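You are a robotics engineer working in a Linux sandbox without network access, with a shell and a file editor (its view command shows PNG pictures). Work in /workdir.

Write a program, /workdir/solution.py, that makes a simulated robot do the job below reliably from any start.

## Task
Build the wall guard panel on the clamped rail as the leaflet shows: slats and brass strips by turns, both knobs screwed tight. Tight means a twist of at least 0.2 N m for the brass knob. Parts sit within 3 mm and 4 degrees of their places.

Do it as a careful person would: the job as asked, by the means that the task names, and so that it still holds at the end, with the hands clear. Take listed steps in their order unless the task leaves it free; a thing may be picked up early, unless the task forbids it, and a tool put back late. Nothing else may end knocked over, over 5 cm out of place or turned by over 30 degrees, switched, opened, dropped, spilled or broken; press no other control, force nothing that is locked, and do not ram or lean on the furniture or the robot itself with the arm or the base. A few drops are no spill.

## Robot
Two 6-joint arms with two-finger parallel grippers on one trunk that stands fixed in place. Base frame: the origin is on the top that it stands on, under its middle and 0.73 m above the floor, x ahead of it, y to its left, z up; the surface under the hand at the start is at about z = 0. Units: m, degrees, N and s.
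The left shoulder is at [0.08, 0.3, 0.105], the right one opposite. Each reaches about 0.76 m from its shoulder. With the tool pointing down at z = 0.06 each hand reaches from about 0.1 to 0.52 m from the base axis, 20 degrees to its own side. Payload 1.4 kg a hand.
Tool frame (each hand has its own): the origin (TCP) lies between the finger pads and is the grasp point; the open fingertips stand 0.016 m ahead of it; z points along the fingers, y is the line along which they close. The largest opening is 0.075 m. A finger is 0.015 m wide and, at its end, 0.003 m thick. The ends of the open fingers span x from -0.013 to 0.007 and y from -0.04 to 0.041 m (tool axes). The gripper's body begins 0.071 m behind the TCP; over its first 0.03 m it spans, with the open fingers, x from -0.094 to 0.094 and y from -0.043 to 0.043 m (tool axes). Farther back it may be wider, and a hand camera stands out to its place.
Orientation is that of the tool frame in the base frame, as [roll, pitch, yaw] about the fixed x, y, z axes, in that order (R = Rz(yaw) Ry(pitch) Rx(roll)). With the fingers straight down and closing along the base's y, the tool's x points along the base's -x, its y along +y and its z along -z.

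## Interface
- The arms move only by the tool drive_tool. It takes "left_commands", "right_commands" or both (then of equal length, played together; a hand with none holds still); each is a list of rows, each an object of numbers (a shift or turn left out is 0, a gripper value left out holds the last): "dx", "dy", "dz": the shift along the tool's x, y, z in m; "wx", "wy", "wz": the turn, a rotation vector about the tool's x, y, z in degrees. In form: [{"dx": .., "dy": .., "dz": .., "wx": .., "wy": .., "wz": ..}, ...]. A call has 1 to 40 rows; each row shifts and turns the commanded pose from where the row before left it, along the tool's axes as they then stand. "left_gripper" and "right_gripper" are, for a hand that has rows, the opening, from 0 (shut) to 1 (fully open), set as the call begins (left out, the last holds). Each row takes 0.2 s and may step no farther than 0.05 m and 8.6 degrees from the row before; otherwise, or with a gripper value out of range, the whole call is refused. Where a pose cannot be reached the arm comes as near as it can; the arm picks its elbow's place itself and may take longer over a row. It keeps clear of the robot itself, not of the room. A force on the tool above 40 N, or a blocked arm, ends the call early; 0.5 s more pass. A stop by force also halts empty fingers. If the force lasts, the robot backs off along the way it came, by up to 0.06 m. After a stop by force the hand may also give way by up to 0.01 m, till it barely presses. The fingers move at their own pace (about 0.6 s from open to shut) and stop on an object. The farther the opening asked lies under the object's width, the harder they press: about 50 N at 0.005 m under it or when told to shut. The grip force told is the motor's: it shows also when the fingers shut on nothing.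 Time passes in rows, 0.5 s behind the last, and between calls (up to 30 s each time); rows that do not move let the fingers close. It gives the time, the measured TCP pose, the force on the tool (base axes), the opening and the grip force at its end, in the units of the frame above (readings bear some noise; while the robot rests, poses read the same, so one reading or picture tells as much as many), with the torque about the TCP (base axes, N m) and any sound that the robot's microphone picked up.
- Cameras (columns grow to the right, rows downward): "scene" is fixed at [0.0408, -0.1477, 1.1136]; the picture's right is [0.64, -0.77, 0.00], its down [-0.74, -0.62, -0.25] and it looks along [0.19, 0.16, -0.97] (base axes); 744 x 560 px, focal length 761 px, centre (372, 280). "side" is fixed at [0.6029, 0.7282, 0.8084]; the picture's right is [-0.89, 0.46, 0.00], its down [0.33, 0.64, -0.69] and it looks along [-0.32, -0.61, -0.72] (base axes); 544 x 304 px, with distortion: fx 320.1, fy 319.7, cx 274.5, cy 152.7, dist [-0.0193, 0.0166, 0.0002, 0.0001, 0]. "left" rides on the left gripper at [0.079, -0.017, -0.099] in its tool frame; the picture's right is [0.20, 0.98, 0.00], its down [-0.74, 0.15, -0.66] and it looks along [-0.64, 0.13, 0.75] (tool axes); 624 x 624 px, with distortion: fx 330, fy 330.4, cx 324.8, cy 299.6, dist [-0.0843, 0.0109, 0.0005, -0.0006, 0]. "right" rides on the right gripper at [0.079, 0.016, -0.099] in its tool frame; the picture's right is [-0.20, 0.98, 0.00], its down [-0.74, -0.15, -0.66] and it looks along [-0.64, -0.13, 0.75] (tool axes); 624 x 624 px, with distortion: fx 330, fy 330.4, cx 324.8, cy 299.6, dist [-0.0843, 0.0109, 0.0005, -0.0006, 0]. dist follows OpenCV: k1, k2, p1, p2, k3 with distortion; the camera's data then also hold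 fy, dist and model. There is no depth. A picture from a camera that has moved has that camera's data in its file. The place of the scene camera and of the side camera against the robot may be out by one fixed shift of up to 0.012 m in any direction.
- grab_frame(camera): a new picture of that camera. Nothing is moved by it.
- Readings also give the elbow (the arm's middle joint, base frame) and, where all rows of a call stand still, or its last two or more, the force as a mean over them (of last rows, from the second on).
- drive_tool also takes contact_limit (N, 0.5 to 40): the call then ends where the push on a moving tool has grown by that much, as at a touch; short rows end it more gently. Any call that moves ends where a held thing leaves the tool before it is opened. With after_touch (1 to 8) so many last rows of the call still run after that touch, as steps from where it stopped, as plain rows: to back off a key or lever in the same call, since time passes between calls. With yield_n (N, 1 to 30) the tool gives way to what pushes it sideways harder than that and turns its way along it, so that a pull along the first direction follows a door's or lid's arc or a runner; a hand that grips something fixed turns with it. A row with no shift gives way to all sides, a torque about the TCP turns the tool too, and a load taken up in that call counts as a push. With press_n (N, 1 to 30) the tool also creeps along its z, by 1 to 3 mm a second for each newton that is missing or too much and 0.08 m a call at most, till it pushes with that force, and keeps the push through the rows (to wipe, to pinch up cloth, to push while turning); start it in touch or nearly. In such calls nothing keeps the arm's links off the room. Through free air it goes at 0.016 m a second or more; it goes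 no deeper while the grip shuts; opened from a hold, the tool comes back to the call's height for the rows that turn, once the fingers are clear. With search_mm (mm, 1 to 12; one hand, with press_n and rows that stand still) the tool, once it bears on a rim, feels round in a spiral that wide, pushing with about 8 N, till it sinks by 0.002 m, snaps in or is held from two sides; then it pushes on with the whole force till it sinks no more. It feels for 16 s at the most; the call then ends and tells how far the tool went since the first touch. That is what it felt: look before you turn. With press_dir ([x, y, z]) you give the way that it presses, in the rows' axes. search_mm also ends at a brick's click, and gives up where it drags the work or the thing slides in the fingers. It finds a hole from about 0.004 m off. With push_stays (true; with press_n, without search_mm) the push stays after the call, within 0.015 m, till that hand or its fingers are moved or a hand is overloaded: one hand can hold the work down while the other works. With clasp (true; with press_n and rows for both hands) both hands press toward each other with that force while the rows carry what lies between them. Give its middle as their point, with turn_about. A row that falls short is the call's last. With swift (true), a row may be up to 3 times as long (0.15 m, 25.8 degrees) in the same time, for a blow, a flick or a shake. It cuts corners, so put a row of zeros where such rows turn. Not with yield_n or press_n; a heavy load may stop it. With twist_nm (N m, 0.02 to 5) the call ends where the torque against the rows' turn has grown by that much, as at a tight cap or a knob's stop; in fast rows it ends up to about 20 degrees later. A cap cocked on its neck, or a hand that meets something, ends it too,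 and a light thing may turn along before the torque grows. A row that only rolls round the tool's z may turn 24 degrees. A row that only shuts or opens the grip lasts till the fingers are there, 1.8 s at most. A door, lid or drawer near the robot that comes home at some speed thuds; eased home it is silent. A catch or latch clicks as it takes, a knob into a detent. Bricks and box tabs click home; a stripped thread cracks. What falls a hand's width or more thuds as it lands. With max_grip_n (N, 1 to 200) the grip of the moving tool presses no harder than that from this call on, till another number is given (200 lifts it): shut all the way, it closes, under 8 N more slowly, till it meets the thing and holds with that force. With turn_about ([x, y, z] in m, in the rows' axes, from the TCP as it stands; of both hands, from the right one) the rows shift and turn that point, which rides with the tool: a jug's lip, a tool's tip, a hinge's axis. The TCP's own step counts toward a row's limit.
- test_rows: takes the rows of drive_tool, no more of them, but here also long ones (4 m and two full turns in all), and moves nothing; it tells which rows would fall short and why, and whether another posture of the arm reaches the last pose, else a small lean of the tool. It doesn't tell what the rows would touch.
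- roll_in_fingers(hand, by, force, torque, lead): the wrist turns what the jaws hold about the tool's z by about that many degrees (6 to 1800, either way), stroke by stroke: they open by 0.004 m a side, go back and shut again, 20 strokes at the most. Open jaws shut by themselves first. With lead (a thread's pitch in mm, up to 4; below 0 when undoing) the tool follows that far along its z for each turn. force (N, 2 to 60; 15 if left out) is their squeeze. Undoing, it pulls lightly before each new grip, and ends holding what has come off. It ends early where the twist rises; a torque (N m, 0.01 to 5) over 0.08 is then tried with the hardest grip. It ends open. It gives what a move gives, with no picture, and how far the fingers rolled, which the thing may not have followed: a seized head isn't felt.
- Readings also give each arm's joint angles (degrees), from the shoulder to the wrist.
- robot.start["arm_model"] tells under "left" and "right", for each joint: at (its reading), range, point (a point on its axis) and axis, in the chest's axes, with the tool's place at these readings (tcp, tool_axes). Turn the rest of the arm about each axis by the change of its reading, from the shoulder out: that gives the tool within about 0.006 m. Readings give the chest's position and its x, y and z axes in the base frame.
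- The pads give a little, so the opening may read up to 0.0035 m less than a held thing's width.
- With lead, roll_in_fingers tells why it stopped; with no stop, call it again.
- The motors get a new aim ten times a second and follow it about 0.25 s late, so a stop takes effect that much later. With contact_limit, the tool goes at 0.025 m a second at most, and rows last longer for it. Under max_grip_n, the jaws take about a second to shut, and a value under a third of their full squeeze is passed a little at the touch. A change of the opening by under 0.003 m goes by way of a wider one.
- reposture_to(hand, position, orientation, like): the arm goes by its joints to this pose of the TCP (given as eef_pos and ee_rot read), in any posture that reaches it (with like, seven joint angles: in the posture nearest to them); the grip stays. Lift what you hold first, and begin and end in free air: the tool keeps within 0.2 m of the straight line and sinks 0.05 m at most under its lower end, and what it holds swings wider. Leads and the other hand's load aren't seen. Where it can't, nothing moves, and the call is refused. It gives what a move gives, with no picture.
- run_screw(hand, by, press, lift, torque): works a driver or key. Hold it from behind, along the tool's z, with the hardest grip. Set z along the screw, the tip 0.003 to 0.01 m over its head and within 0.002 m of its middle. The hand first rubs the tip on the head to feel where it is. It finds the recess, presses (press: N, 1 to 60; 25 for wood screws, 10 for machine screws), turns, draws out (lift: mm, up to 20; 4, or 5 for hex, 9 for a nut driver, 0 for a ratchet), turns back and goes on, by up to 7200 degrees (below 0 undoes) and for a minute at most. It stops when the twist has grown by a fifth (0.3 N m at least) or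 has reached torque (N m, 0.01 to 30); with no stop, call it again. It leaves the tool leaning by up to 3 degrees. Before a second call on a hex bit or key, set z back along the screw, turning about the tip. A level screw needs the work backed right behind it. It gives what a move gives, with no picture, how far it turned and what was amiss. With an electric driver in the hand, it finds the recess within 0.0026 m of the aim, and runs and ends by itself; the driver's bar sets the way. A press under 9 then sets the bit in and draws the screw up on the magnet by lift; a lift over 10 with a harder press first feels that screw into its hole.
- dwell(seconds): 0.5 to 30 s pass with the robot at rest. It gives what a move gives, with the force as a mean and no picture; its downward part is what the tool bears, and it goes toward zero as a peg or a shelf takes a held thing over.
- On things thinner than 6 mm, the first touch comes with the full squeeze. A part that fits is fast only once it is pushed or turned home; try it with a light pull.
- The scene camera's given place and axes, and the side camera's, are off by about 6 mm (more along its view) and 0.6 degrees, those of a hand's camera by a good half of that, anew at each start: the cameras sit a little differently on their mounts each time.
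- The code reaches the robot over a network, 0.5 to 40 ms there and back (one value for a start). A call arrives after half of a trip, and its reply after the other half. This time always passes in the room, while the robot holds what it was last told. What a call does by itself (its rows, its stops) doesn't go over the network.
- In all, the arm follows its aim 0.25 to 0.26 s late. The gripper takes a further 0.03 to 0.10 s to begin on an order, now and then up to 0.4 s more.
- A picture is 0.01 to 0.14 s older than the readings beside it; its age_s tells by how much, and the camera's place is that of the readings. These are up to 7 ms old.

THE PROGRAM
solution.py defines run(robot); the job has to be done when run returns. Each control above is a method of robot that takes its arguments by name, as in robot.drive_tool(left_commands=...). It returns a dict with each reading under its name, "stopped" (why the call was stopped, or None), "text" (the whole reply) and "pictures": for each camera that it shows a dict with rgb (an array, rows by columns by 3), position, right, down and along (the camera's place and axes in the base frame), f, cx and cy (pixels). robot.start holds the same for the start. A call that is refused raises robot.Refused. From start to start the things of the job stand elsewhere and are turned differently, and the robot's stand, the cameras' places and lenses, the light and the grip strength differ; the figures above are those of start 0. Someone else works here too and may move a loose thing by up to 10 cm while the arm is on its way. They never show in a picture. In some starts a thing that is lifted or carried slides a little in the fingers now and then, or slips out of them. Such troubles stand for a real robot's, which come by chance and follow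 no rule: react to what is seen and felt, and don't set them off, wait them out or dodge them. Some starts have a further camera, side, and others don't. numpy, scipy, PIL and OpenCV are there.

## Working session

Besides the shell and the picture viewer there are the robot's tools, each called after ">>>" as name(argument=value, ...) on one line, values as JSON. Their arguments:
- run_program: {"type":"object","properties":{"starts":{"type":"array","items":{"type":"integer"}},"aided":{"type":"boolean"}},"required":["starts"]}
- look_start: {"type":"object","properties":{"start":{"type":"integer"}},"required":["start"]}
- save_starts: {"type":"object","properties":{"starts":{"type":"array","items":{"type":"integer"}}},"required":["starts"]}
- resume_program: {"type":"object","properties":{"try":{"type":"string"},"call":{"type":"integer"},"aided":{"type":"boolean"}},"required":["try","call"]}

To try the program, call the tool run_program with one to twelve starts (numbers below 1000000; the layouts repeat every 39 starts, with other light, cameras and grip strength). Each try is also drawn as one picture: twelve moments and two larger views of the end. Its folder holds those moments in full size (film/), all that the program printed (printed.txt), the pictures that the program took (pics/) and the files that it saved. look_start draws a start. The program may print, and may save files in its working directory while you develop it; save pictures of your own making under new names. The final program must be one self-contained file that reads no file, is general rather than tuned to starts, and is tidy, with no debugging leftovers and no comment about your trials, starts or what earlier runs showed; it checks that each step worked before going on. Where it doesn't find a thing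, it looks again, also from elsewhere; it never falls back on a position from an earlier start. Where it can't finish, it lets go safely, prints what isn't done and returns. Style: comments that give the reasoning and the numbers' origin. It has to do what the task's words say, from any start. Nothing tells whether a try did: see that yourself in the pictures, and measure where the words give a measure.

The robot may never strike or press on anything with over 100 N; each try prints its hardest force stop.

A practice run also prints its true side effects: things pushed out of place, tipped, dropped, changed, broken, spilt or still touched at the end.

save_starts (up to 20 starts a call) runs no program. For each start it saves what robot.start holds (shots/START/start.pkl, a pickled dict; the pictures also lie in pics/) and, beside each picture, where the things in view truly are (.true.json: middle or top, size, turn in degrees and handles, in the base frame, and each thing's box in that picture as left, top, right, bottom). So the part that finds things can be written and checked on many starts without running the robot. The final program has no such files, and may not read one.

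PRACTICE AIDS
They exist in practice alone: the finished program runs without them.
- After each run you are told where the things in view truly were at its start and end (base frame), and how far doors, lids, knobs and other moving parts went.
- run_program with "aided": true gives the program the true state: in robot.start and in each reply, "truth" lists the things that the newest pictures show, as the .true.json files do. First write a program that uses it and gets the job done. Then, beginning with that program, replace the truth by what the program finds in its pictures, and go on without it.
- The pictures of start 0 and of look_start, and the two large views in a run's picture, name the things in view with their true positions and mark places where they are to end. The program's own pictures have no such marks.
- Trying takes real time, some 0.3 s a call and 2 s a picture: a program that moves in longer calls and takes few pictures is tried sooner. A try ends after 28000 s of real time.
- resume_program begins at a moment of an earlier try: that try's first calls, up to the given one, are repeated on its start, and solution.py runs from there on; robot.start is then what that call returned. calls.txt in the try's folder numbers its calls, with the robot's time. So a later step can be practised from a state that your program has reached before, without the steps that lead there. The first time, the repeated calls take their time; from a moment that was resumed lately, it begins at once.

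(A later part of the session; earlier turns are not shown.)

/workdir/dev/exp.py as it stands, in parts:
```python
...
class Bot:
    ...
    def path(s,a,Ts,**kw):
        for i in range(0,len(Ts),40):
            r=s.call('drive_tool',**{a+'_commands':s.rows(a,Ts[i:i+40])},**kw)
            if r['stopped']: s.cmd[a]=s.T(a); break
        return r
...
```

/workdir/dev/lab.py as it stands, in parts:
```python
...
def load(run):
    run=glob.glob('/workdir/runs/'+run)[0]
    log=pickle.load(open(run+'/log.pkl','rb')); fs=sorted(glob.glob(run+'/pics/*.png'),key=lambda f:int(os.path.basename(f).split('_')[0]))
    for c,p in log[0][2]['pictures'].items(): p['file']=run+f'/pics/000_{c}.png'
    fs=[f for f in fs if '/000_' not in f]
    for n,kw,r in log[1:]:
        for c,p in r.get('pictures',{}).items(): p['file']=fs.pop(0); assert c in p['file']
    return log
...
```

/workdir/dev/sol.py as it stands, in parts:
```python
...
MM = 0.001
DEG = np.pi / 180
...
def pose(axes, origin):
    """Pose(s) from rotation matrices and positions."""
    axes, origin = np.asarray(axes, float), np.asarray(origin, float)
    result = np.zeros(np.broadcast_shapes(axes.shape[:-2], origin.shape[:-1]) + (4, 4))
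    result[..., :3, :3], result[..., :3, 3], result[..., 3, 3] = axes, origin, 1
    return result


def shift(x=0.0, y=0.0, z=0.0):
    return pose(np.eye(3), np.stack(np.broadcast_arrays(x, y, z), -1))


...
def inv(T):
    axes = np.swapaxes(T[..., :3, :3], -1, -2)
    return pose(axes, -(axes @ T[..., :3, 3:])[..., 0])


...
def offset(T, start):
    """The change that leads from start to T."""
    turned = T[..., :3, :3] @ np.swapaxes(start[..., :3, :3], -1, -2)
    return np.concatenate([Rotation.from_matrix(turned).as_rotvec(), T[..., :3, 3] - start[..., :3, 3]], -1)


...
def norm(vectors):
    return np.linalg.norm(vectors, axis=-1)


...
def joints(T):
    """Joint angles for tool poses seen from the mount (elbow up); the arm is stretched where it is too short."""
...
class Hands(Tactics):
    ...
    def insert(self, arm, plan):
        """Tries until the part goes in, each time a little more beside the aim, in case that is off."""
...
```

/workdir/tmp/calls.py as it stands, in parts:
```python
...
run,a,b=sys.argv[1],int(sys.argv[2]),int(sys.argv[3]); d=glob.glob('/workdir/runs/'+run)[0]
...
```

View /workdir/runs/022_start48/film.png

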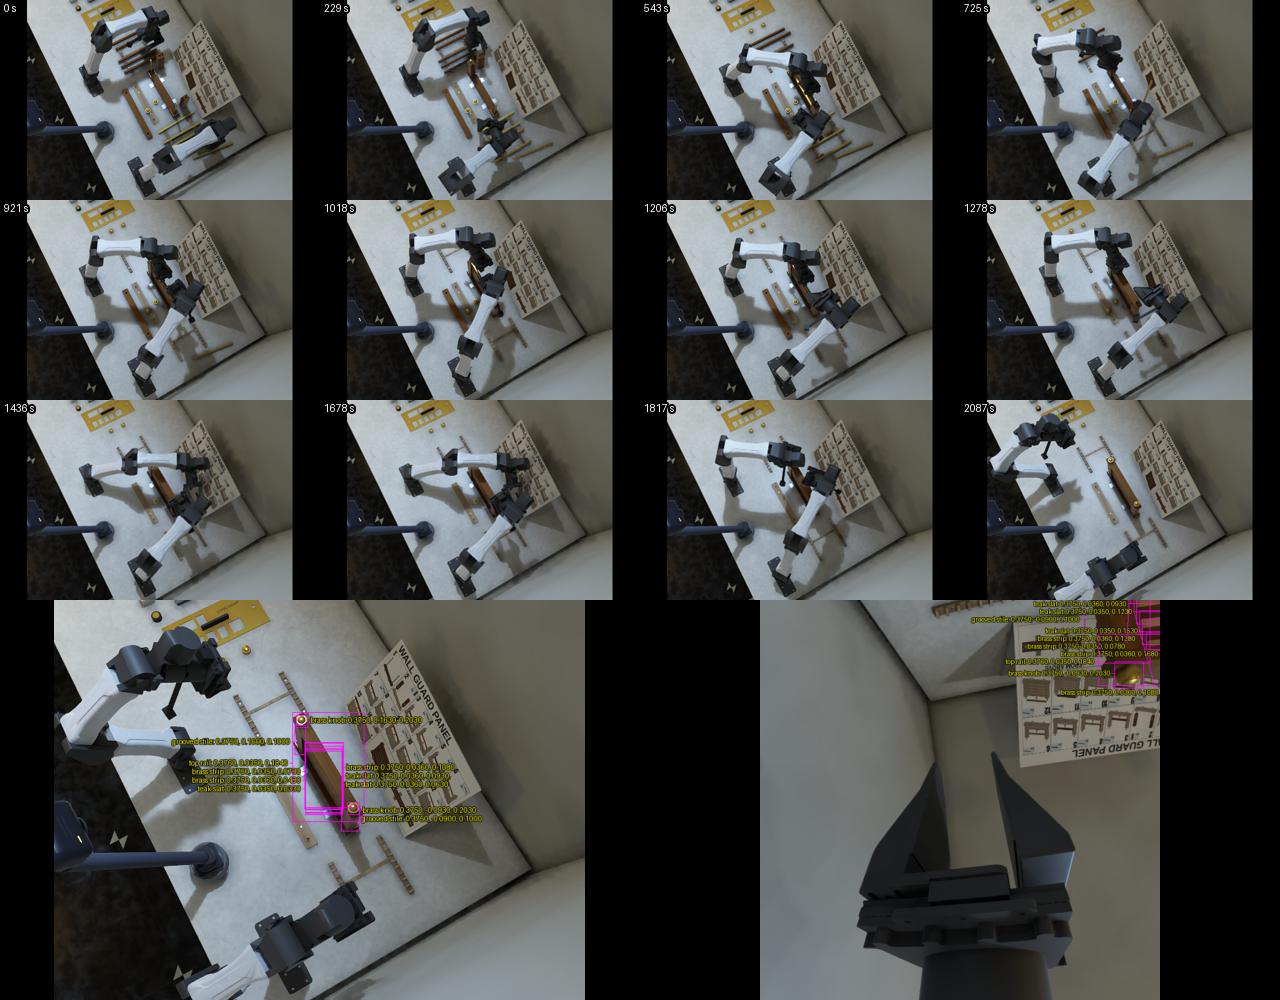

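```bash
cd /workdir; cat > tmp/ctx.py <<'EOF'
"""notes around each setback: python tmp/ctx.py RUN [before] [after] [which]"""
import sys
L=[l.rstrip() for l in open(f'/workdir/runs/{sys.argv[1]}/notes.txt') if not l.startswith('SNAP') and not l.startswith('   at')]
b=int(sys.argv[2]) if len(sys.argv)>2 else 6; a=int(sys.argv[3]) if len(sys.argv)>3 else 3
I=[i for i,l in enumerate(L) if l.startswith('Setback')]
if len(sys.argv)>4: I=[I[int(k)] for k in sys.argv[4].split(',')]
last=-1
for i in I:
    if i-b>last+1: print('...')
    for j in range(max(i-b,last+1),min(i+a+1,len(L))):
        l=L[j]; print(l.split('|')[0][:175]); last=j
EOF
python tmp/ctx.py 022_start56 9 4
```

```text
...
 225  460s down  [ 0.5  0.2 -0.   0.4 -0.4 -3.9] l w9.0 g50 F[ 0.6 -0.3  0.1] T[-2  1  3] 102.10 0
 226  463s down  [ 0.  -0.1 -0.   0.1 -0.2 -4. ] l w9.0 g50 F[-1.7  0.5 -1.6] T[-7 -1  1] 68.22 0
 227  465s down  [-0.2 -0.3 -0.1  0.   0.  -0.4] l w9.0 g50 F[ 0.6 -0.1  0.3] T[0 0 0] 38.00 0
 228  468s down  [-0.2 -0.3 -0.1 -0.3  0.2 -0.4] l w9.0 g50 F[0.1 0.4 0.2] T[ 1 -1  0] 7.80 0
 229  470s down  [-0.3 -0.3 -0.1 -0.1  0.7  1.6] l w9.0 g50 F[ 0.7 -0.5  0.1] T[ 1 -2  1] -0.10 0
 233  477s seat  l w20.0 g0 F[-0.5  0.4 -1.4] T[ 0  1 -1] 0.86/66 e1.00/4 [-0.2  0.7 -0.   0.1 -0.7  0.7] l1.4 r1.1
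 239  494s take  brass strip [-272.   92.    5.] l5.3(t0/90 u0 w12 fall24) 0.95/202 e1.00/4 [ 0.  -0.   0.1  0.1 -0.6  0.4] l1.6
 242  501s grip  l w10.8 g50 F[ 0.3 -0.1  1.3] T[-4 -2  4]
   STOP 244 stopped in row 8 (left hand): the held thing left the tool; the commanded pose is now the measured one
Setback: the left arm: stopped in row 8 (left hand): the held thing left the tool; the commanded pose is now the measured one
 300  606s again ('brass strip', '0.19/1025 e0.47/60') 
 300  606s found 15 ('brass strip', [176.0, 23.0, 5.0], [0.86, 0.95], '0.95/1116 e1.00/56') 0
 304  641s take  brass strip [-250.   88.    5.] l6.0(t1/90 u0 w12 fall24) 0.94/166 e1.00/1 [ 0.1 -0.   0.2 -0.4 -0.3  0.3] l0.6
 308  648s grip  l w11.0 g50 F[-0.1  0.2 -0.3] T[-2 -1  5]
...
 332  687s down  [-0.1 -0.   0.2  0.7 -1.   1.6] l w10.8 g50 F[-0.7  1.3  0.6] T[ 1 -2  1] -0.10 0
 336  691s seat  l w21.8 g0 F[ 0.5 -0.9 -0.2] T[ 2 -2  4] 0.95/206 e1.00/2 [-0.  -0.1 -0.2 -0.   0.4  0.5] l2.3 r0.7
 344  746s take  slat [-19. 206.  15.] l5.5(t0/0 u0 w10 fall0) 0.95/202 e1.00/3 [ 0.   0.  -0.2  0.4 -0.7  0.1] l1.4
 348  754s grip  l w9.0 g50 F[-1.1  0.3  0.8] T[ 0 -1  2]
 354  761s load  l w9.0 g50 F[ 0.1 -1.2 -0.1] T[ 0  3 -2] 0.90/305 e0.73/17 [ 0.7  0.2  0.2 -0.1 -0.3  0.9] l0.8 r0.7 s0.8
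 356  766s set   [-0.2  0.5 -0.1 -1.3 -0.2  0.9] l w9.0 g50 F[ 0.2 -0.2  2.1] T[ 5  9 -1]
 360  771s seat  l w20.0 g0 F[1.6 0.2 0.3] T[ 1 -1  0] 0.96/342 e0.77/19 [ 0.4  0.1 -0.5 -1.1 -0.1  0.1] l1.1 r0.7
 365  785s wide  17.7mm -0.05 0.02/284 e0.00/0 [ 2.1  2.3 11.6 36.1 -2.  -0.6]
 365  785s take  slat [-244.  210.    9.] r3.7(t40/40 u62 w10 fall0) 0.02/284 e0.00/0 [0. 0. 0. 0. 0. 0.] r2.0
Setback: the slat is not where it was
 419  885s again ('slat', '0.02/1238 e0.02/57') 
 419  885s found 15 ('slat', [142.0, 216.0, 9.0], [0.91, 0.52], '0.52/987 e0.60/70') 0
 423  925s take  slat [-19. 243.  15.] l5.5(t1/0 u0 w10 fall0) 0.94/201 e1.00/3 [ 0.   0.  -0.2  0.3 -0.7  0.1] l0.6
 427  932s grip  l w9.0 g50 F[ 0.5 -0.2  0.8] T[-1  9  2]
...
 439  950s seat  l w20.0 g0 F[-0.5  0.5 -0.2] T[ 2 -3  3] 0.98/475 e1.00/20 [ 0.7  0.  -0.2 -1.2 -0.4 -0.1] l1.4 r1.4
 446  969s wide  0.82 0.71 0.78/110 e0.00/0 [-4.9 -0.5  0.6  6.1 -2.1 -3.7]
 446  969s take  slat [-274.  203.    9.] r3.7(t40/40 u62 w10 fall0) 0.78/110 e0.00/0 [-0.   0.1  0.1 -0.2  0.3  0.2] r1.9
 451  979s grip  r w9.0 g50 F[-0.2 -0.8  0.7] T[ 5 -2  0]
 459  995s load  r w9.0 g50 F[ 0.   0.3 -0.7] T[ 1  1 -3] 0.93/243 e0.96/8 [ 4.7 -0.8  0.1  0.8  1.9 -3.7] r0.5 l0.7 s1.2
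 464  999s load  r w9.0 g50 F[-0.6 -0.9 -1.1] T[2 5 1] 0.93/254 e0.82/13 [-0.1  0.1 -0.1  0.1  0.3  0. ] r0.7 l0.6 s0.4
 465 1002s RELAX [ 0.   1.2 -2.6] [ 1.3 -0.8  0.2]
 472 1008s load  r w9.0 g50 F[-1.2 -0.6 -0.6] T[ 2 -2  1] 0.96/241 e1.00/12 [ 0.3 -0.8  0.1  0.6 -1.4 -0.4] r0.4 l0.6 s1.0
 472 1008s lined [ 0.7 -2.3 -0.7 -0.  -2.3 -0.1]
Setback: something holds the right arm back
 482 1022s load  r w9.0 g50 F[ 0.   0.4 -0.3] T[ 3 -2 -1] 0.90/222 e1.00/7 [-0.  -0.1  0.1  0.1  0.8  0.1] r0.5 l0.6 s0.3
 488 1034s load  r w9.0 g50 F[ 0.3  0.  -0.4] T[0 3 4] 0.91/115 e0.83/6 [ 0.1 -2.8 -0.2 -0.1  0.  -4.5] r1.1 l0.5 s0.2
 490 1039s set   [ 0.2 -0.2 -0.1 -0.2  0.2  2.5] r w9.0 g50 F[0.4 0.5 0.3] T[-1  9 -2]
 546 1141s again 
...
 863 1699s load  r w8.8 g50 F[-0.6 -0.5 -0.7] T[ 0 -2  2] 0.92/259 e0.84/19 [-0.4  0.1 -0.5  1.1 -1.2 -0.3] r1.7 l1.1 s2.0
 863 1699s in    [-0.1 -0.9  1.6  1.1 -1.   1.6]
 864 1702s down  [ 0.1  0.2 -0.1  1.1  0.6 -0.4] r w8.8 g50 F[ 0.5 -0.1  0.4] T[-1  0 -2] 22.52 0
 865 1704s down  [ 0.1  0.2 -0.1  1.3  1.  -0.3] r w8.8 g50 F[2.  0.4 1. ] T[-4  5  0] 3.32 0
 866 1706s down  [ 0.1  0.3  0.   1.4  1.4 -0.4] r w8.8 g50 F[ 0.7 -0.2  0. ] T[-10   4  -1] -2.11 0
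 870 1710s seat  r w19.8 g0 F[ 0.3 -1.2  0.6] T[ 1 -3 -1] 0.95/255 e1.00/2 [ 0.1  0.6  0.3 -0.1 -0.   0.5] r0.7 l1.3
 877 1742s take  slat [-283.  281.    9.] l5.5(t2/0 u0 w10 fall0) 0.95/202 e1.00/3 [ 0.   0.  -0.1  0.5 -0.3  0.1] l0.7
 880 1748s grip  l w9.0 g50 F[-0.5 -0.5  0.2] T[ 3  1 -1]
   STOP 882 stopped in row 5 (left hand): the force on the tool passed its limit at 41 N (the readings are from after the stop); the commanded pose is now the measured one
Setback: the left arm: stopped in row 5 (left hand): the force on the tool passed its limit at 41 N (the readings are from after the stop); the commanded pose is now the measu
 887 1756s wide  0.52 0.61 0.68/331 e0.88/17 [-20.7 -18.2   0.4   2.1  -3.   -2.6]
 887 1756s load  l w9.0 g50 F[ -4.6   1.4 -23.9] T[ 2 13  7] 0.68/331 e0.88/17 [-0. -0.  0.  0.  0.  0.] l0.6 r1.3 s1.0
 888 1761s RELAX [ 0.  -0.4 -2.2] [ 4.8  2.  -2.2]
 892 1762s load  l w9.0 g50 F[ 0.  -0.6 -0.8] T[ 1 -1  3] 0.94/319 e0.90/22 [-1.7 -7.3 -0.5  1.1 -0.3 -3.2] l0.6 r1.3 s0.8
...
 904 1772s wide  0.49 0.79 0.86/323 e0.89/25 [ 5.  -9.8  0.7  1.5  0.6 -0.8]
 904 1772s load  l w8.8 g50 F[ 0.9  0.6 -1.6] T[-1  1 -3] 0.86/323 e0.89/25 [ 5.  -9.8  0.7  1.5  0.6 -0.8] l0.6 r1.2 s0.9
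 906 1778s set   [ 0.1  0.3 -0.2 -0.9  0.4  1.3] l w8.8 g50 F[ 1.1 -0.5  0.9] T[ 6 11 -3]
 960 1876s again 
 960 1876s found 15 0
 964 1900s take  slat [-284.  282.    9.] l6.9(t30/30 u1 w10 fall0) 0.96/232 e1.00/4 [ 0.   0.  -0.2  1.   0.6  0.2] l0.3
 968 1908s grip  l w9.0 g50 F[ 0.2 -0.8  1.4] T[-1  1  1]
 973 1914s wide  0.52 0.47 0.54/485 e0.50/10 [ 26.3  -5.1   3.   -4.5 -16.3   3.3]
 973 1914s load  l w9.0 g50 F[1.  0.3 0.1] T[ 3 -2  2] 0.54/485 e0.50/10 [0. 0. 0. 0. 0. 0.] l1.6 r2.1 s1.0
Setback: the slat is not seen in the fingers
END 973 1914.2 347 370 345 MB
```

```bash
cd /workdir && python tmp/calls.py 022_start56 452 482 | grep -v grab | cut -c1-170; echo; python tmp/calls.py 022_start56 874 906 | grep -v grab | cut -c1-170; echo;  python tmp/calls.py 022_start56 961 974 | grep -v grab | cut -c1-170; cd runs/022_start56; python -c "
import cv2,numpy as np
ims=[cv2.imread(f) for f in ('n0887_load.jpg','n0973_load.jpg')]
cv2.imwrite('/workdir/tmp/a.png',np.vstack(ims))"
```

```text
452 982s drive r 11 q [78.7 37.4 69.8 68.3 37.1 80.3] lag [-0.  -0.1 -2.5  1.8 -1.1  0.1] p [211. 122.  67.] F [ 0.2 -0.2  0.3] w9.0  
453 987s drive r 12 q [82.6 -9.7 93.1 56.  42.4 80.4] lag [-0.3  0.5 -2.5  1.4 -0.3  0.4] p [185.  40. 276.] F [0.7 0.7 1. ] w9.0  
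454 989s drive r 8 q [ 63.4 -28.2  96.5  59.5  25.   67.4] lag [-1.6  0.6 -1.7  0.5 -1.9 -0.7] p [216. -63. 322.] F [0.3 0.6 1.6] w9.0  
455 992s drive r 14 q [ 35.5  10.5  57.1  73.4 -13.9 -14.1] lag [-0.3  1.7 -2.9  1.3 -1.   0.2] p [359. -50. 301.] F [-2.6 -1.  -2.7] w9.0  
456 995s drive r 10 q [ 29.7  29.7  46.1  80.5 -37.9 -51.8] lag [-0.   1.7 -2.9  1.6 -0.9 -0.1] p [405. -17. 235.] F [ 0.   0.3 -0.7] w9.0  
460 997s drive r 5 q [ 33.4  25.3  58.4  75.6 -30.7 -50. ] lag [ 0.2  0.7 -2.6  1.8 -0.6  0.1] p [385. -19. 201.] F [1.5 0.4 1.3] w9.0  
461 999s drive r 5 q [ 32.2  28.   53.2  78.4 -33.3 -51.4] lag [-0.2  1.1 -2.3  1.2 -1.2  0. ] p [392. -16. 208.] F [-0.6 -0.9 -1.1] w9.0  
465 1002s drive r 12 q [ 29.6  39.5  34.5  85.5 -34.7 -54.2] lag [ 0.   2.2 -4.5  2.3 -0.9  0.1] p [431. -14. 208.] F [-1.4  0.2  0.2] w9.0  
466 1003s repos r 0 q [ 29.7  39.2  35.1  85.1 -34.6 -54.1] lag [-0.1  2.6 -5.1  2.7 -0.9 -0. ] p [431. -14. 208.] F [-0.3 -0.6 -0.9] w9.0  
467 1005s drive r 7 q [ 29.7  40.2  34.   87.2 -34.7 -54.3] lag [ 0.1 -0.2 -0.2 -0.1  0.2  0.3] p [427. -16. 204.] F [-1.1 -0.5 -0.3] w9.0  
468 1006s drive r 4 q [ 29.8  40.   33.7  87.1 -34.2 -53.7] lag [ 0.  -0.1 -0.2  0.   0.   0.1] p [427. -16. 206.] F [0.1 0.1 0.4] w9.0  
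469 1008s drive r 4 q [ 29.8  40.2  33.4  87.3 -34.3 -54.1] lag [-0.  -0.1 -0.  -0.1 -0.2  0.2] p [427. -16. 206.] F [-1.2 -0.6 -0.6] w9.0  
473 1010s drive r 8 q [ 29.9  42.7  28.5  87.4 -34.5 -53.4] lag [ 0.1 -0.1  0.1 -0.1 -0.2  0. ] p [436.  -9. 210.] F [ 0.6 -0.2  0.1] w9.0  
474 1012s drive r 8 q [ 29.9  43.5  27.6  88.1 -34.5 -53.8] lag [ 0.1 -0.9  1.1 -0.9 -0.2  0.1] p [436.  -8. 208.] F [ 0.2  0.6 -0.4] w9.0  
475 1015s drive r 8 q [ 30.   42.7  28.9  87.9 -34.5 -53.7] lag [ 0.  -0.9  0.7 -0.6 -0.2  0.2] p [434.  -9. 207.] F [-1.2 -0.2 -1.3] w9.0  
476 1017s drive r 8 q [ 29.9  42.7  28.   88.2 -34.4 -53.7] lag [ 0.1 -1.   1.2 -0.9 -0.3  0.2] p [435. -10. 211.] F [ 0.7  0.4 -0.1] w9.0  
477 1019s drive r 8 q [ 29.9  42.2  29.8  87.4 -34.5 -53.7] lag [ 0.  -0.4 -0.1 -0.1 -0.3  0.2] p [434. -10. 208.] F [0.8 0.7 0. ] w9.0  
478 1021s drive r 8 q [ 29.9  42.4  28.9  87.3 -34.6 -53.7] lag [ 0.1 -0.1 -0.3 -0.  -0.1  0.2] p [436.  -9. 211.] F [ 0.9  0.2 -1. ] w9.0  
479 1022s drive r 2 q [ 29.9  42.4  28.9  87.3 -34.6 -53.7] lag [ 0.1 -0.1 -0.3 -0.  -0.1  0.2] p [436.  -9. 211.] F [ 0.   0.4 -0.3] w9.0  

874 1735s drive l 2 q [-22.2  32.1  55.8  69.   61.  -24.9] lag [ 0.1 -0.1 -0.1  0.2  0.4  0. ] p [391.  -2. 255.] F [-0.3 -1.   0.6] w25.8  
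875 1737s drive l 10 q [ -7.8  -3.6  78.6  66.6  64.4 -14.3] lag [ 0.3 -0.7  0.9 -0.9  0.5 -0.4] p [312. 110. 357.] F [0.6 0.2 0.6] w25.8  
876 1742s drive l 19 q [-36.5 -24.6 136.6  69.3   0.8 -27.8] lag [-0.5 -0.2  0.4  0.1 -0.2 -0.6] p [139. 213.  70.] F [0.8 0.3 0.1] w25.8  
878 1744s drive l 10 q [-37.  -22.9 141.6  63.4   0.5 -27.9] lag [-0.  -0.1  0.3 -0.5 -0.  -0.1] p [137. 214.  45.] F [-0.1 -1.2  0.3] w25.8  
879 1747s drive l 9 q [-36.8 -21.3 145.2  58.    0.4 -27.8] lag [ 0.1 -0.2  0.4 -0.4  0.   0.2] p [139. 214.  25.] F [-0.6  0.2  0.1] w25.8  
880 1748s drive l 2 q [-36.4 -21.3 145.2  58.    0.4 -27.7] lag [-0.3 -0.2  0.4 -0.4 -0.   0. ] p [139. 215.  25.] F [-0.5 -0.5  0.2] w9.0  
881 1751s drive l 11 q [-36.  -23.6 139.5  66.3   0.5 -27.4] lag [-0.1 -1.2 -3.1  3.4 -0.  -0. ] p [138. 216.  55.] F [ -3.   -0.3 -17.7] w9.0  
882 1752s drive l 6 q [-35.1 -13.5 134.5  68.2   5.6 -16.4] lag [ 0.9 -2.8 -9.5 -2.4 -2.7  7.1] p [141. 208.  58.] F [ 1.3 -0.6 -0.6] w9.0 stopped in row 5 (left hand): t
883 1754s drive l 2 q [-35.  -13.5 134.5  68.2   5.6 -16.3] lag [-0.1  0.  -0.  -0.   0.  -0.1] p [141. 208.  58.] F [ 1.3 -0.8 -1.3] w9.0  
884 1756s drive l 10 q [-35.  -13.9 134.4  68.6   5.6 -16.3] lag [ 0.1 -1.3 -4.2  5.   0.4  0.2] p [141. 208.  60.] F [ -4.6   1.4 -23.9] w9.0  
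888 1761s drive l 8 q [-42.4 -29.6 140.6  65.5  -2.9 -29.4] lag [ 0.1 -0.4 -2.8  8.4  3.6 -4.3] p [137. 212.  60.] F [  6.9  -1.5 -18.1] w9.2  
889 1762s repos l 0 q [-42.4 -29.4 140.8  64.7  -3.1 -28.6] lag [ 0.1 -0.6 -3.   9.3  3.8 -5.1] p [140. 211.  58.] F [ 0.  -0.6 -0.8] w9.0  
893 1764s drive l 5 q [-35.2 -19.4 138.9  63.9   0.5 -30.7] lag [-0.3  0.4 -0.1 -0.8 -0.   0.1] p [147. 209.  48.] F [ 1.  -0.5 -0.5] w9.0  
894 1766s drive l 7 q [-37.  -21.1 137.3  67.9   1.3 -29.2] lag [-0.8 -0.8 -1.3  6.   2.9  0.9] p [137. 210.  61.] F [  3.4   1.7 -11.4] w8.8  
895 1767s repos l 0 q [-37.1 -21.1 137.4  67.4   1.  -29.5] lag [-0.7 -0.8 -1.4  6.5  3.2  1.2] p [139. 210.  59.] F [ 2.  -1.1 -2.5] w8.8  
899 1770s drive l 5 q [-35.1 -11.8 131.4  69.6   2.8 -27.9] lag [-0.1 -0.1 -0.4  0.6  0.5 -0.5] p [152. 201.  65.] F [-0.7  0.4 -1.6] w8.8  
900 1772s drive l 7 q [-37.6 -11.4 131.4  70.7   2.6 -29. ] lag [-0.4  0.1  0.8  6.9  1.9 -0.5] p [144. 199.  65.] F [ 5.8 -1.5 -1.3] w8.8  
901 1772s repos l 0 q [-37.6 -11.3 131.3  70.3   2.5 -29. ] lag [-0.4 -0.   0.8  7.3  1.9 -0.5] p [145. 198.  65.] F [ 0.9  0.6 -1.6] w8.8  
905 1776s drive l 12 q [-27.    4.3 132.2  68.4   9.2 -16. ] lag [ 0.3  0.3 -0.3 -0.1  0.4  0.4] p [144. 214.  35.] F [-0.5 -0.7 -0.1] w8.8  
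906 1778s drive l 6 q [-26.9   4.9 132.5  67.9   9.4 -15.6] lag [ 0.3  0.3 -0.  -0.7  0.3  0.2] p [143. 214.  33.] F [ 1.1 -0.5  0.9] w8.8  

961 1895s drive r 22 q [49.5 15.1 90.6 51.9 -8.  79.5] lag [ 0.4  0.3 -0.2 -0.2  0.1  0.3] p [284.  64. 133.] F [ 0.3 -0.1  0.8] w19.8  
962 1896s drive l 2 q [  1.7 -34.9  91.4  76.7   2.4   0.7] lag [-0.4 -0.3  0.7 -0.5 -0.2 -0.4] p [245. 299. 310.] F [ 0.7 -0.4  0.7] w25.8  
963 1900s drive l 17 q [-25.7  11.  120.6  79.    8.4 -15.4] lag [-0.4  0.5 -0.2 -0.1  0.3 -0.2] p [167. 209.  64.] F [0.6 0.7 0.7] w25.8  
965 1903s drive l 10 q [-26.7  11.4 125.8  73.5   8.5 -15.7] lag [-0.   0.4 -0.1 -0.5  0.4 -0.1] p [155. 211.  43.] F [0.8 0.5 0.5] w25.8  
966 1905s drive l 9 q [-27.2  11.8 129.8  68.9   8.8 -16.2] lag [ 0.   0.3  0.1 -0.6  0.5  0.1] p [147. 213.  26.] F [-0.6 -0.2  0.1] w25.8  
967 1906s drive l 4 q [-27.   11.8 130.1  68.7   9.1 -16.2] lag [-0.1  0.3 -0.1 -0.5  0.3  0.3] p [146. 213.  26.] F [ 0.  -0.6 -0.1] w25.8  
968 1908s drive l 2 q [-27.2  11.9 130.1  68.8   9.  -16.3] lag [ 0.1  0.2 -0.  -0.5  0.3  0.3] p [145. 213.  26.] F [ 0.2 -0.8  1.4] w9.0  
969 1910s drive l 11 q [-27.1   6.5 125.6  75.2   8.5 -16.2] lag [ 0.  -0.3 -1.2  4.5  0.8  0.3] p [155. 210.  57.] F [-1.1  1.4 -6. ] w9.0  
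970 1914s drive l 17 q [ -3.1  -8.9 131.5  62.1  31.8 -85.3] lag [-0.1 -0.1  0.2 -0.4  0.7 -0.4] p [252. 164.  93.] F [1.  0.3 0.1] w9.0  
```

View /workdir/tmp/a.png

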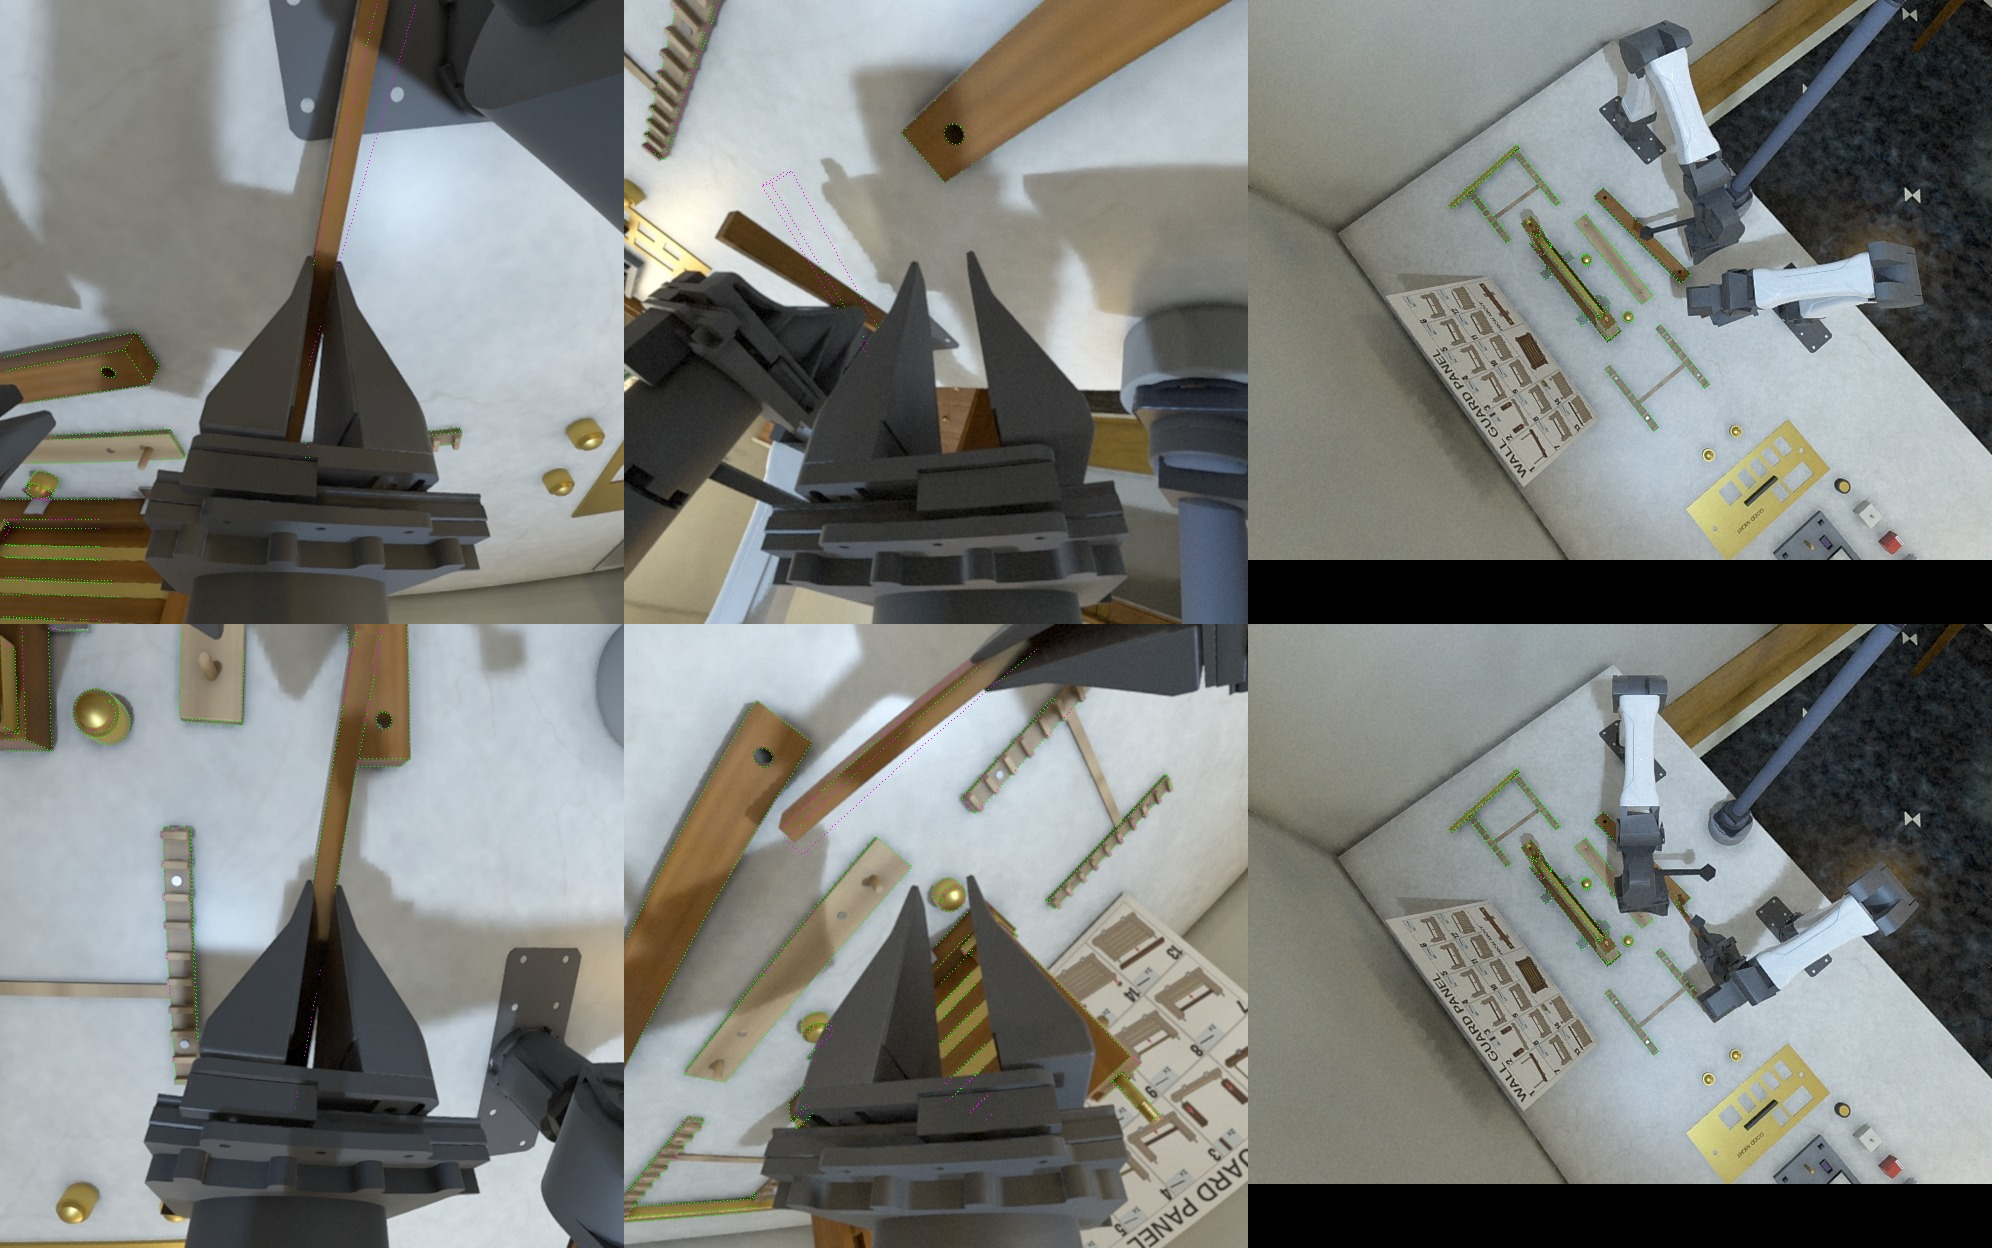

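```bash
cd /workdir && cat tmp/calls.py; python tmp/calls.py 022_start56 395 452 | grep ' r ' | cut -c1-150; sed -n '/^def state/,$p' dev/lab.py
```

```text
import sys; sys.path.insert(0,'/workdir/dev')
from lab import *
run,a,b=sys.argv[1],int(sys.argv[2]),int(sys.argv[3]); d=glob.glob('/workdir/runs/'+run)[0]
log=pickle.load(open(d+'/log.pkl','rb')); np.set_printoptions(precision=1,suppress=True,linewidth=200)
aim={}
def rd(r,n): return pose(Rotation.from_euler('xyz',r[n+'_ee_rot'],degrees=True).as_matrix(),r[n+'_eef_pos'])
M={'left':shift(.06,.3,.105),'right':shift(.06,-.3,.105)}
for n in M: aim[n]=rd(log[0][2],n)
for i,(f,kw,r) in enumerate(log[:b+1]):
    n=next((n for n in M if n+'_commands' in kw or kw.get('hand')==n),None)
    if n:
        for row in kw.get(n+'_commands',[]):
            g=lambda k:row.get(k,0); aim[n]=aim[n]@pose(Rotation.from_rotvec([g('wx'),g('wy'),g('wz')],degrees=True).as_matrix(),[g('dx'),g('dy'),g('dz')])
        want=joints(inv(M[n])@aim[n])/DEG
        if r['stopped'] or f=='reposture_to': aim[n]=rd(r,n)
    if i>=a:
        if n: print(i,f'{r["time"]:.0f}s',f[:5],n[0],len(kw.get(n+'_commands',[])),'q',joints(inv(M[n])@rd(r,n))/DEG,'lag',want-joints(inv(M[n])@rd(r,n))/DEG,'p',(np.array(r[n+'_eef_pos'])/MM).round(),'F',np.array(r[n+'_wrist_force']),f"w{r[n+'_grip_width']/MM:.1f}",r['stopped'] or '',[l for l in r['text'].split('\n') if 'reach' in l or 'heard' in l or 'sound' in l] or '')
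        else: print(i,f,kw)
396 845s drive r 10 q [ 16.6 -39.5 101.   82.9 -15.1  14.9] lag [-0.5  1.3 -1.3  1.  -0.9 -0.2] p [ 178. -208.  265.] F [-0.5  0.5  0.5] w25.8  
398 849s drive r 14 q [ 10.3 -42.6 108.7  82.3 -26.6  74. ] lag [ 0.4  1.  -1.   0.4 -0.7  1. ] p [ 175. -165.  273.] F [ 0.   0.5 -0.7] w25.8  
400 852s drive r 13 q [ -9.6 -28.2  83.6  78.4  -1.7 104.7] lag [ 0.2  1.3 -1.8  1.  -0.1  0.4] p [ 308. -294.  369.] F [-0.4 -0.2 -0.1] w25.8  
402 854s drive r 7 q [ -7.6 -16.3  71.3  80.    7.3  94.5] lag [ 0.2  1.6 -2.2  1.4 -0.2 -0.1] p [ 348. -316.  377.] F [ 0.5 -0.2  0.4] w25.8  
404 858s drive r 16 q [  3.4  32.7  53.1  82.1 -52.   87.7] lag [ 0.3  1.5 -1.7  1.2 -0.9 -0. ] p [ 480. -116.  266.] F [2.4 0.  1.6] w25.8  
406 861s drive r 15 q [ 45.7  11.8  65.   83.1 -13.6  91.6] lag [ 0.1  0.9 -2.8  2.1 -0.5 -0. ] p [265.  27. 266.] F [0.1 0.8 0.7] w25.8  
408 864s drive r 12 q [40.2 -8.8 88.8 70.3 36.  86.2] lag [-0.2  0.8 -1.8  1.2 -0.6  0.2] p [ 348. -138.  262.] F [0.7 1.2 1.7] w25.8  
410 871s drive r 32 q [   5.2  -11.   107.9   16.8  -57.9 -111.8] lag [-0.1  0.6 -1.1  0.3 -0.8  0.6] p [ 454. -144.  331.] F [ 0.2 -0.1  0.2] w25.8  
412 875s drive r 15 q [ 44.1  -3.9  84.3  81.3  19.2 -95.8] lag [-0.   1.1 -2.5  1.8 -0.4  0. ] p [ 346. -156.  264.] F [-0.5 -0.9 -0.9] w25.8  
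414 877s drive r 11 q [  37.9  -10.1  103.7   80.6   53.8 -112.3] lag [ 0.   0.5 -1.4  1.2 -0.3  0. ] p [ 356. -270.  272.] F [-0.3  0.5 -0.6] w25.8  
416 881s drive r 14 q [ 20.9 -31.9 115.1  72.2  49.4 -67.6] lag [ 0.   0.9 -1.2  1.1 -0.8  0.4] p [ 268. -384.  273.] F [0.8 0.3 0.7] w25.8  
418 885s drive r 18 q [ -1.2 -35.   93.   76.7  -1.9  -1.6] lag [ 0.3  1.5 -2.3  1.3 -0.5  0.6] p [ 244. -300.  302.] F [-0.9 -0.5 -0.2] w25.8  
420 920s drive r 22 q [ 69.5 -15.5 120.7  33.9 -26.  -40.9] lag [ 0.2  0.4 -1.4  0.7 -0.8  0.1] p [132.  27. 153.] F [ 0.5 -0.8  0.5] w25.8  
443 962s drive r 2 q [ 69.5 -15.4 120.7  34.  -26.1 -41.1] lag [ 0.2  0.3 -1.5  0.6 -0.7  0.2] p [132.  26. 152.] F [-0.6  0.1 -0.3] w25.8  
444 965s drive r 10 q [ 53.6   5.8 116.   36.8 -14.5 -15.6] lag [ 0.2  0.1 -1.2  1.2 -0.6  0.6] p [234. -13.  53.] F [-0.2 -0.8  0.1] w25.8  
445 969s drive r 18 q [82.4 37.7 72.2 68.3 37.5 85.1] lag [ 0.5  0.6 -2.4  1.9 -0.2  0.6] p [184. 123.  54.] F [-0.3 -0.5 -0.5] w25.8  
447 972s drive r 10 q [80.8 38.9 74.5 63.6 37.6 83. ] lag [-0.1  0.  -1.4  1.1 -0.6 -0.3] p [197. 125.  36.] F [ 0.  -0.4  0.1] w25.8  
448 974s drive r 9 q [78.9 39.4 77.3 58.7 37.4 80.2] lag [ 0.1  0.  -1.7  1.4 -0.8  0.2] p [211. 124.  21.] F [-1.2  2.7  2.9] w25.8  
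449 976s drive r 6 q [78.9 39.2 77.5 58.5 37.4 80.4] lag [ 0.1 -0.1 -2.2  2.  -0.9  0.2] p [211. 124.  21.] F [-0.1 -0.4 -0.3] w25.8  
450 978s drive r 6 q [78.9 39.2 77.1 59.  37.4 80.6] lag [ 0.  -0.3 -2.2  1.9 -1.1  0.1] p [211. 124.  22.] F [-0.1  0.1 -1.1] w25.8  
451 979s drive r 2 q [78.8 39.3 76.9 59.1 37.1 80.4] lag [ 0.2 -0.3 -2.   1.8 -0.7  0.2] p [211. 124.  22.] F [-0.2 -0.8  0.7] w9.0  
452 982s drive r 11 q [78.7 37.4 69.8 68.3 37.1 80.3] lag [-0.  -0.1 -2.5  1.8 -1.1  0.1] p [211. 122.  67.] F [ 0.2 -0.2  0.3] w9.0  
def state(run,snap,call):
    """job as of snapshot, arms as read at the given call"""
    d=glob.glob('/workdir/runs/'+run)[0]; S=pickle.load(open(f'{d}/snap{snap}.pkl','rb')); log=pickle.load(open(d+'/log.pkl','rb'))
    class R: start=S['start']
    job=Job(R); K={k.name:k for k in KIT}; job.jig=Body(JIG,S['jig']); job.furnish()
    for n,T,b,st in S['parts']: p=Body(K[n],T); p.built,p.staged=b,st; job.parts.append(p)
    for c in job.fixed+[a.camera for a in job.arms]: c.errors,c.doubt=S['cams'][c.name]
    for a,(aim,droop,drag,seat) in zip(job.arms,S['arms']): a.aim,a.droop,a.drag,a.camera.seat=aim,droop,drag,seat
    for n,kw,r in log[:call+1]:
        if 'time' in r and 'left_eef_pos' in r:
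            for a in job.arms: a.read(r)
    return job,log
def picture(job,f):
    p=json.load(open(f[:-4]+'.json')); p['rgb']=np.ascontiguousarray(cv2.imread(f)[...,::-1]); name=f[:-4].split('_')[-1]
    v=View({c.name:c for c in job.fixed+[a.camera for a in job.arms]}[name],p); return v
def draw_balls(im,v,B,k=1,col=(0,255,255)):
    c=apply(inv(v.T),B[:,:3]); P=v.pixel(c)
    for p,d,r in zip(P,c,B[:,3]):
        if d[2]>.02 and abs(p).max()<3000: cv2.circle(im,tuple(int(a) for a in (p+.5)*k),int(r/norm(d)*v.focal[0]*k),col,1,cv2.LINE_AA)
    return im
```

```bash
cd /workdir && cat > tmp/lag.py <<'EOF'
import sys; sys.path.insert(0,'/workdir/dev')
from lab import *
np.set_printoptions(precision=1,suppress=True,linewidth=200)
def rd(r,n): return pose(Rotation.from_euler('xyz',r[n+'_ee_rot'],degrees=True).as_matrix(),r[n+'_eef_pos'])
M={'left':shift(.06,.3,.105),'right':shift(.06,-.3,.105)}
for run in sys.argv[1:]:
  log=pickle.load(open(f'/workdir/runs/{run}/log.pkl','rb'))
  for n in M:
    aim=rd(log[0][2],n); seg=[]; out=[]; i0=0
    def flush(i):
        global seg,i0
        if len(seg)>3: A=np.array(seg); out.append(f'   {i0}-{i} n{len(A)} pos {np.median(A[:,3:6],0)/MM} sd{A[:,3:6].std(0)/MM} joints {np.median(A[:,6:],0)/DEG} sd{A[:,6:].std(0)/DEG}')
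        seg=[]; i0=i
    for i,(f,kw,r) in enumerate(log):
        if n+'_commands' in kw or kw.get('hand')==n:
            for row in kw.get(n+'_commands',[]):
                g=lambda k:row.get(k,0); aim=aim@pose(Rotation.from_rotvec([g('wx'),g('wy'),g('wz')],degrees=True).as_matrix(),[g('dx'),g('dy'),g('dz')])
            if r['stopped'] or f=='reposture_to': aim=rd(r,n); flush(i)
            elif norm(r[n+'_wrist_force'])<3: seg.append(np.r_[offset(aim,rd(r,n)),joints(inv(M[n])@aim)-joints(inv(M[n])@rd(r,n))])
    flush(i); print(run,n); print('\n'.join(out))
EOF
python tmp/lag.py 022_start56 022_start48 022_start63 022_start46
```

```text
022_start56 left
   0-211 n59 pos [0.3 0.7 0.2] sd[1.1 1.  3.3] joints [ 0.2 -0.1  0.2 -0.4  0.1  0.1] sd[0.2 0.5 0.7 0.6 0.3 0.3]
   211-244 n19 pos [-1.1  0.7 -0.9] sd[0.7 0.6 3.2] joints [-0.  -0.3  0.3  0.   0.  -0.2] sd[0.1 0.4 0.8 0.5 0.2 0.2]
   244-561 n110 pos [-0.9  1.8 -0.9] sd[1.  1.2 1.9] joints [ 0.1 -0.   0.3  0.1 -0.   0.1] sd[0.4 0.4 0.6 0.5 0.4 0.4]
   561-882 n95 pos [-0.1 -0.1  1.5] sd[0.9 0.9 2.3] joints [ 0.  -0.1 -0.  -0.1  0.1 -0. ] sd[0.2 0.4 0.6 0.4 0.4 0.3]
   901-973 n22 pos [ 0.6 -1.1 -0.2] sd[0.7 0.9 1.5] joints [-0.1  0.1  0.1 -0.4  0.3 -0.1] sd[0.2 0.3 0.3 0.3 0.4 0.3]
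022_start56 right
   0-466 n122 pos [0.9 1.5 3.1] sd[2.  1.4 3.7] joints [ 0.   0.4 -0.9  0.4 -0.2  0.1] sd[0.3 0.5 0.8 0.9 0.5 0.3]
   466-973 n162 pos [-0.3  0.5  1.7] sd[0.9 0.9 2.5] joints [ 0.  -0.3  0.1 -0.2 -0.1  0.2] sd[0.2 0.4 0.4 0.4 0.4 0.3]
022_start48 left
   0-775 n265 pos [-2.6  1.3  1. ] sd[1.9 1.3 2.7] joints [-0.  -0.6  0.5 -0.1  0.1  0.2] sd[0.4 0.5 0.7 0.5 0.5 0.3]
   775-1013 n93 pos [ 1.   0.2 -0.5] sd[0.7 0.7 1.7] joints [ 0.1  0.3 -0.2  0.1 -0.   0.1] sd[0.2 0.3 0.4 0.4 0.4 0.3]
   1013-1069 n23 pos [-0.  -3.3  1.9] sd[0.8 1.2 1.3] joints [ 0.   0.2 -0.5  0.1  0.9  0.4] sd[0.4 0.4 0.3 0.5 0.6 1. ]
022_start48 right
   0-1069 n356 pos [-1.   0.1  1.4] sd[1.6 1.1 2.5] joints [ 0.  -0.2  0.  -0.  -0.2 -0.2] sd[0.3 0.4 0.4 0.5 0.4 0.4]
022_start63 left
   0-1115 n391 pos [-0.  -0.9  0.2] sd[1.4 1.3 2.5] joints [-0.1  0.1 -0.1  0.   0.1 -0.2] sd[0.3 0.4 0.6 0.5 0.4 0.4]
   1115-1123 n7 pos [2.1 0.1 1. ] sd[0.9 1.  0.4] joints [ 0.2 -0.1  0.  -0.6  0.  -0.1] sd[0.1 0.2 0.2 0.3 0.5 0.3]
   1123-1311 n33 pos [ 2.4 -2.2  3.3] sd[1.2 1.2 1.1] joints [ 0.1  0.2 -0.7 -0.4  0.5  0.1] sd[0.2 0.3 0.5 0.5 0.5 1.4]
022_start63 right
   0-140 n37 pos [-0.8 -0.4  0.7] sd[0.7 1.  3.5] joints [ 0.1 -0.1  0.1 -0.   0.3  0.1] sd[0.3 0.8 1.6 1.  0.6 0.3]
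   140-937 n276 pos [-2.9 -0.6 -0.4] sd[1.7 1.3 2.9] joints [ 0.2 -0.3  0.3  0.6  0.   0.1] sd[0.4 0.6 0.9 1.3 0.4 0.9]
   937-1255 n102 pos [-2.2  0.3 -0.2] sd[1.1 1.2 1.5] joints [ 0.3 -0.  -0.   0.5  0.1  0.2] sd[0.2 0.3 0.5 0.5 0.3 0.4]
   1255-1263 n7 pos [ 3.7 -0.9  2.7] sd[2.1 0.6 1.4] joints [-0.1  0.1 -0.8 -0.   0.4  0.3] sd[0.1 0.1 0.3 0.4 0.5 0.4]
   1263-1311 n16 pos [ 2.4 -0.5  2. ] sd[1.  1.  1.1] joints [-0.1 -0.3 -0.1 -0.5  0.3  0.7] sd[0.3 0.3 0.4 0.4 0.6 1.1]
022_start46 left
   0-186 n59 pos [-2.  -1.7  0.4] sd[1.7 1.3 3.4] joints [-0.4 -0.4  0.2 -0.1 -0.3 -0.5] sd[0.3 0.5 0.8 0.6 0.4 0.3]
   186-457 n105 pos [-0.  -0.5 -1. ] sd[ 4.5  2.2 14.4] joints [-0.1  0.2 -0.  -0.1 -0.1  0. ] sd[0.4 2.  0.6 0.4 0.7 0.4]
022_start46 right
   0-40 n7 pos [-0.1  0.6  0. ] sd[4.3 3.9 1.8] joints [ 0.2  0.2 -0.1  0.3  0.2 -0.1] sd[0.5 0.2 0.2 1.7 0.6 0.4]
   40-56 n7 pos [ 0.6 -0.5  0.6] sd[0.7 0.6 1. ] joints [-0.2 -0.3  0.4 -0.5  0.   0.1] sd[0.1 0.1 0.1 0.2 0.3 0.8]
   56-466 n122 pos [-0.1 -1.1  1.1] sd[1.1 1.  3. ] joints [-0.1 -0.2  0.1 -0.  -0.  -0.2] sd[0.4 0.4 0.4 0.5 0.5 0.4]
```

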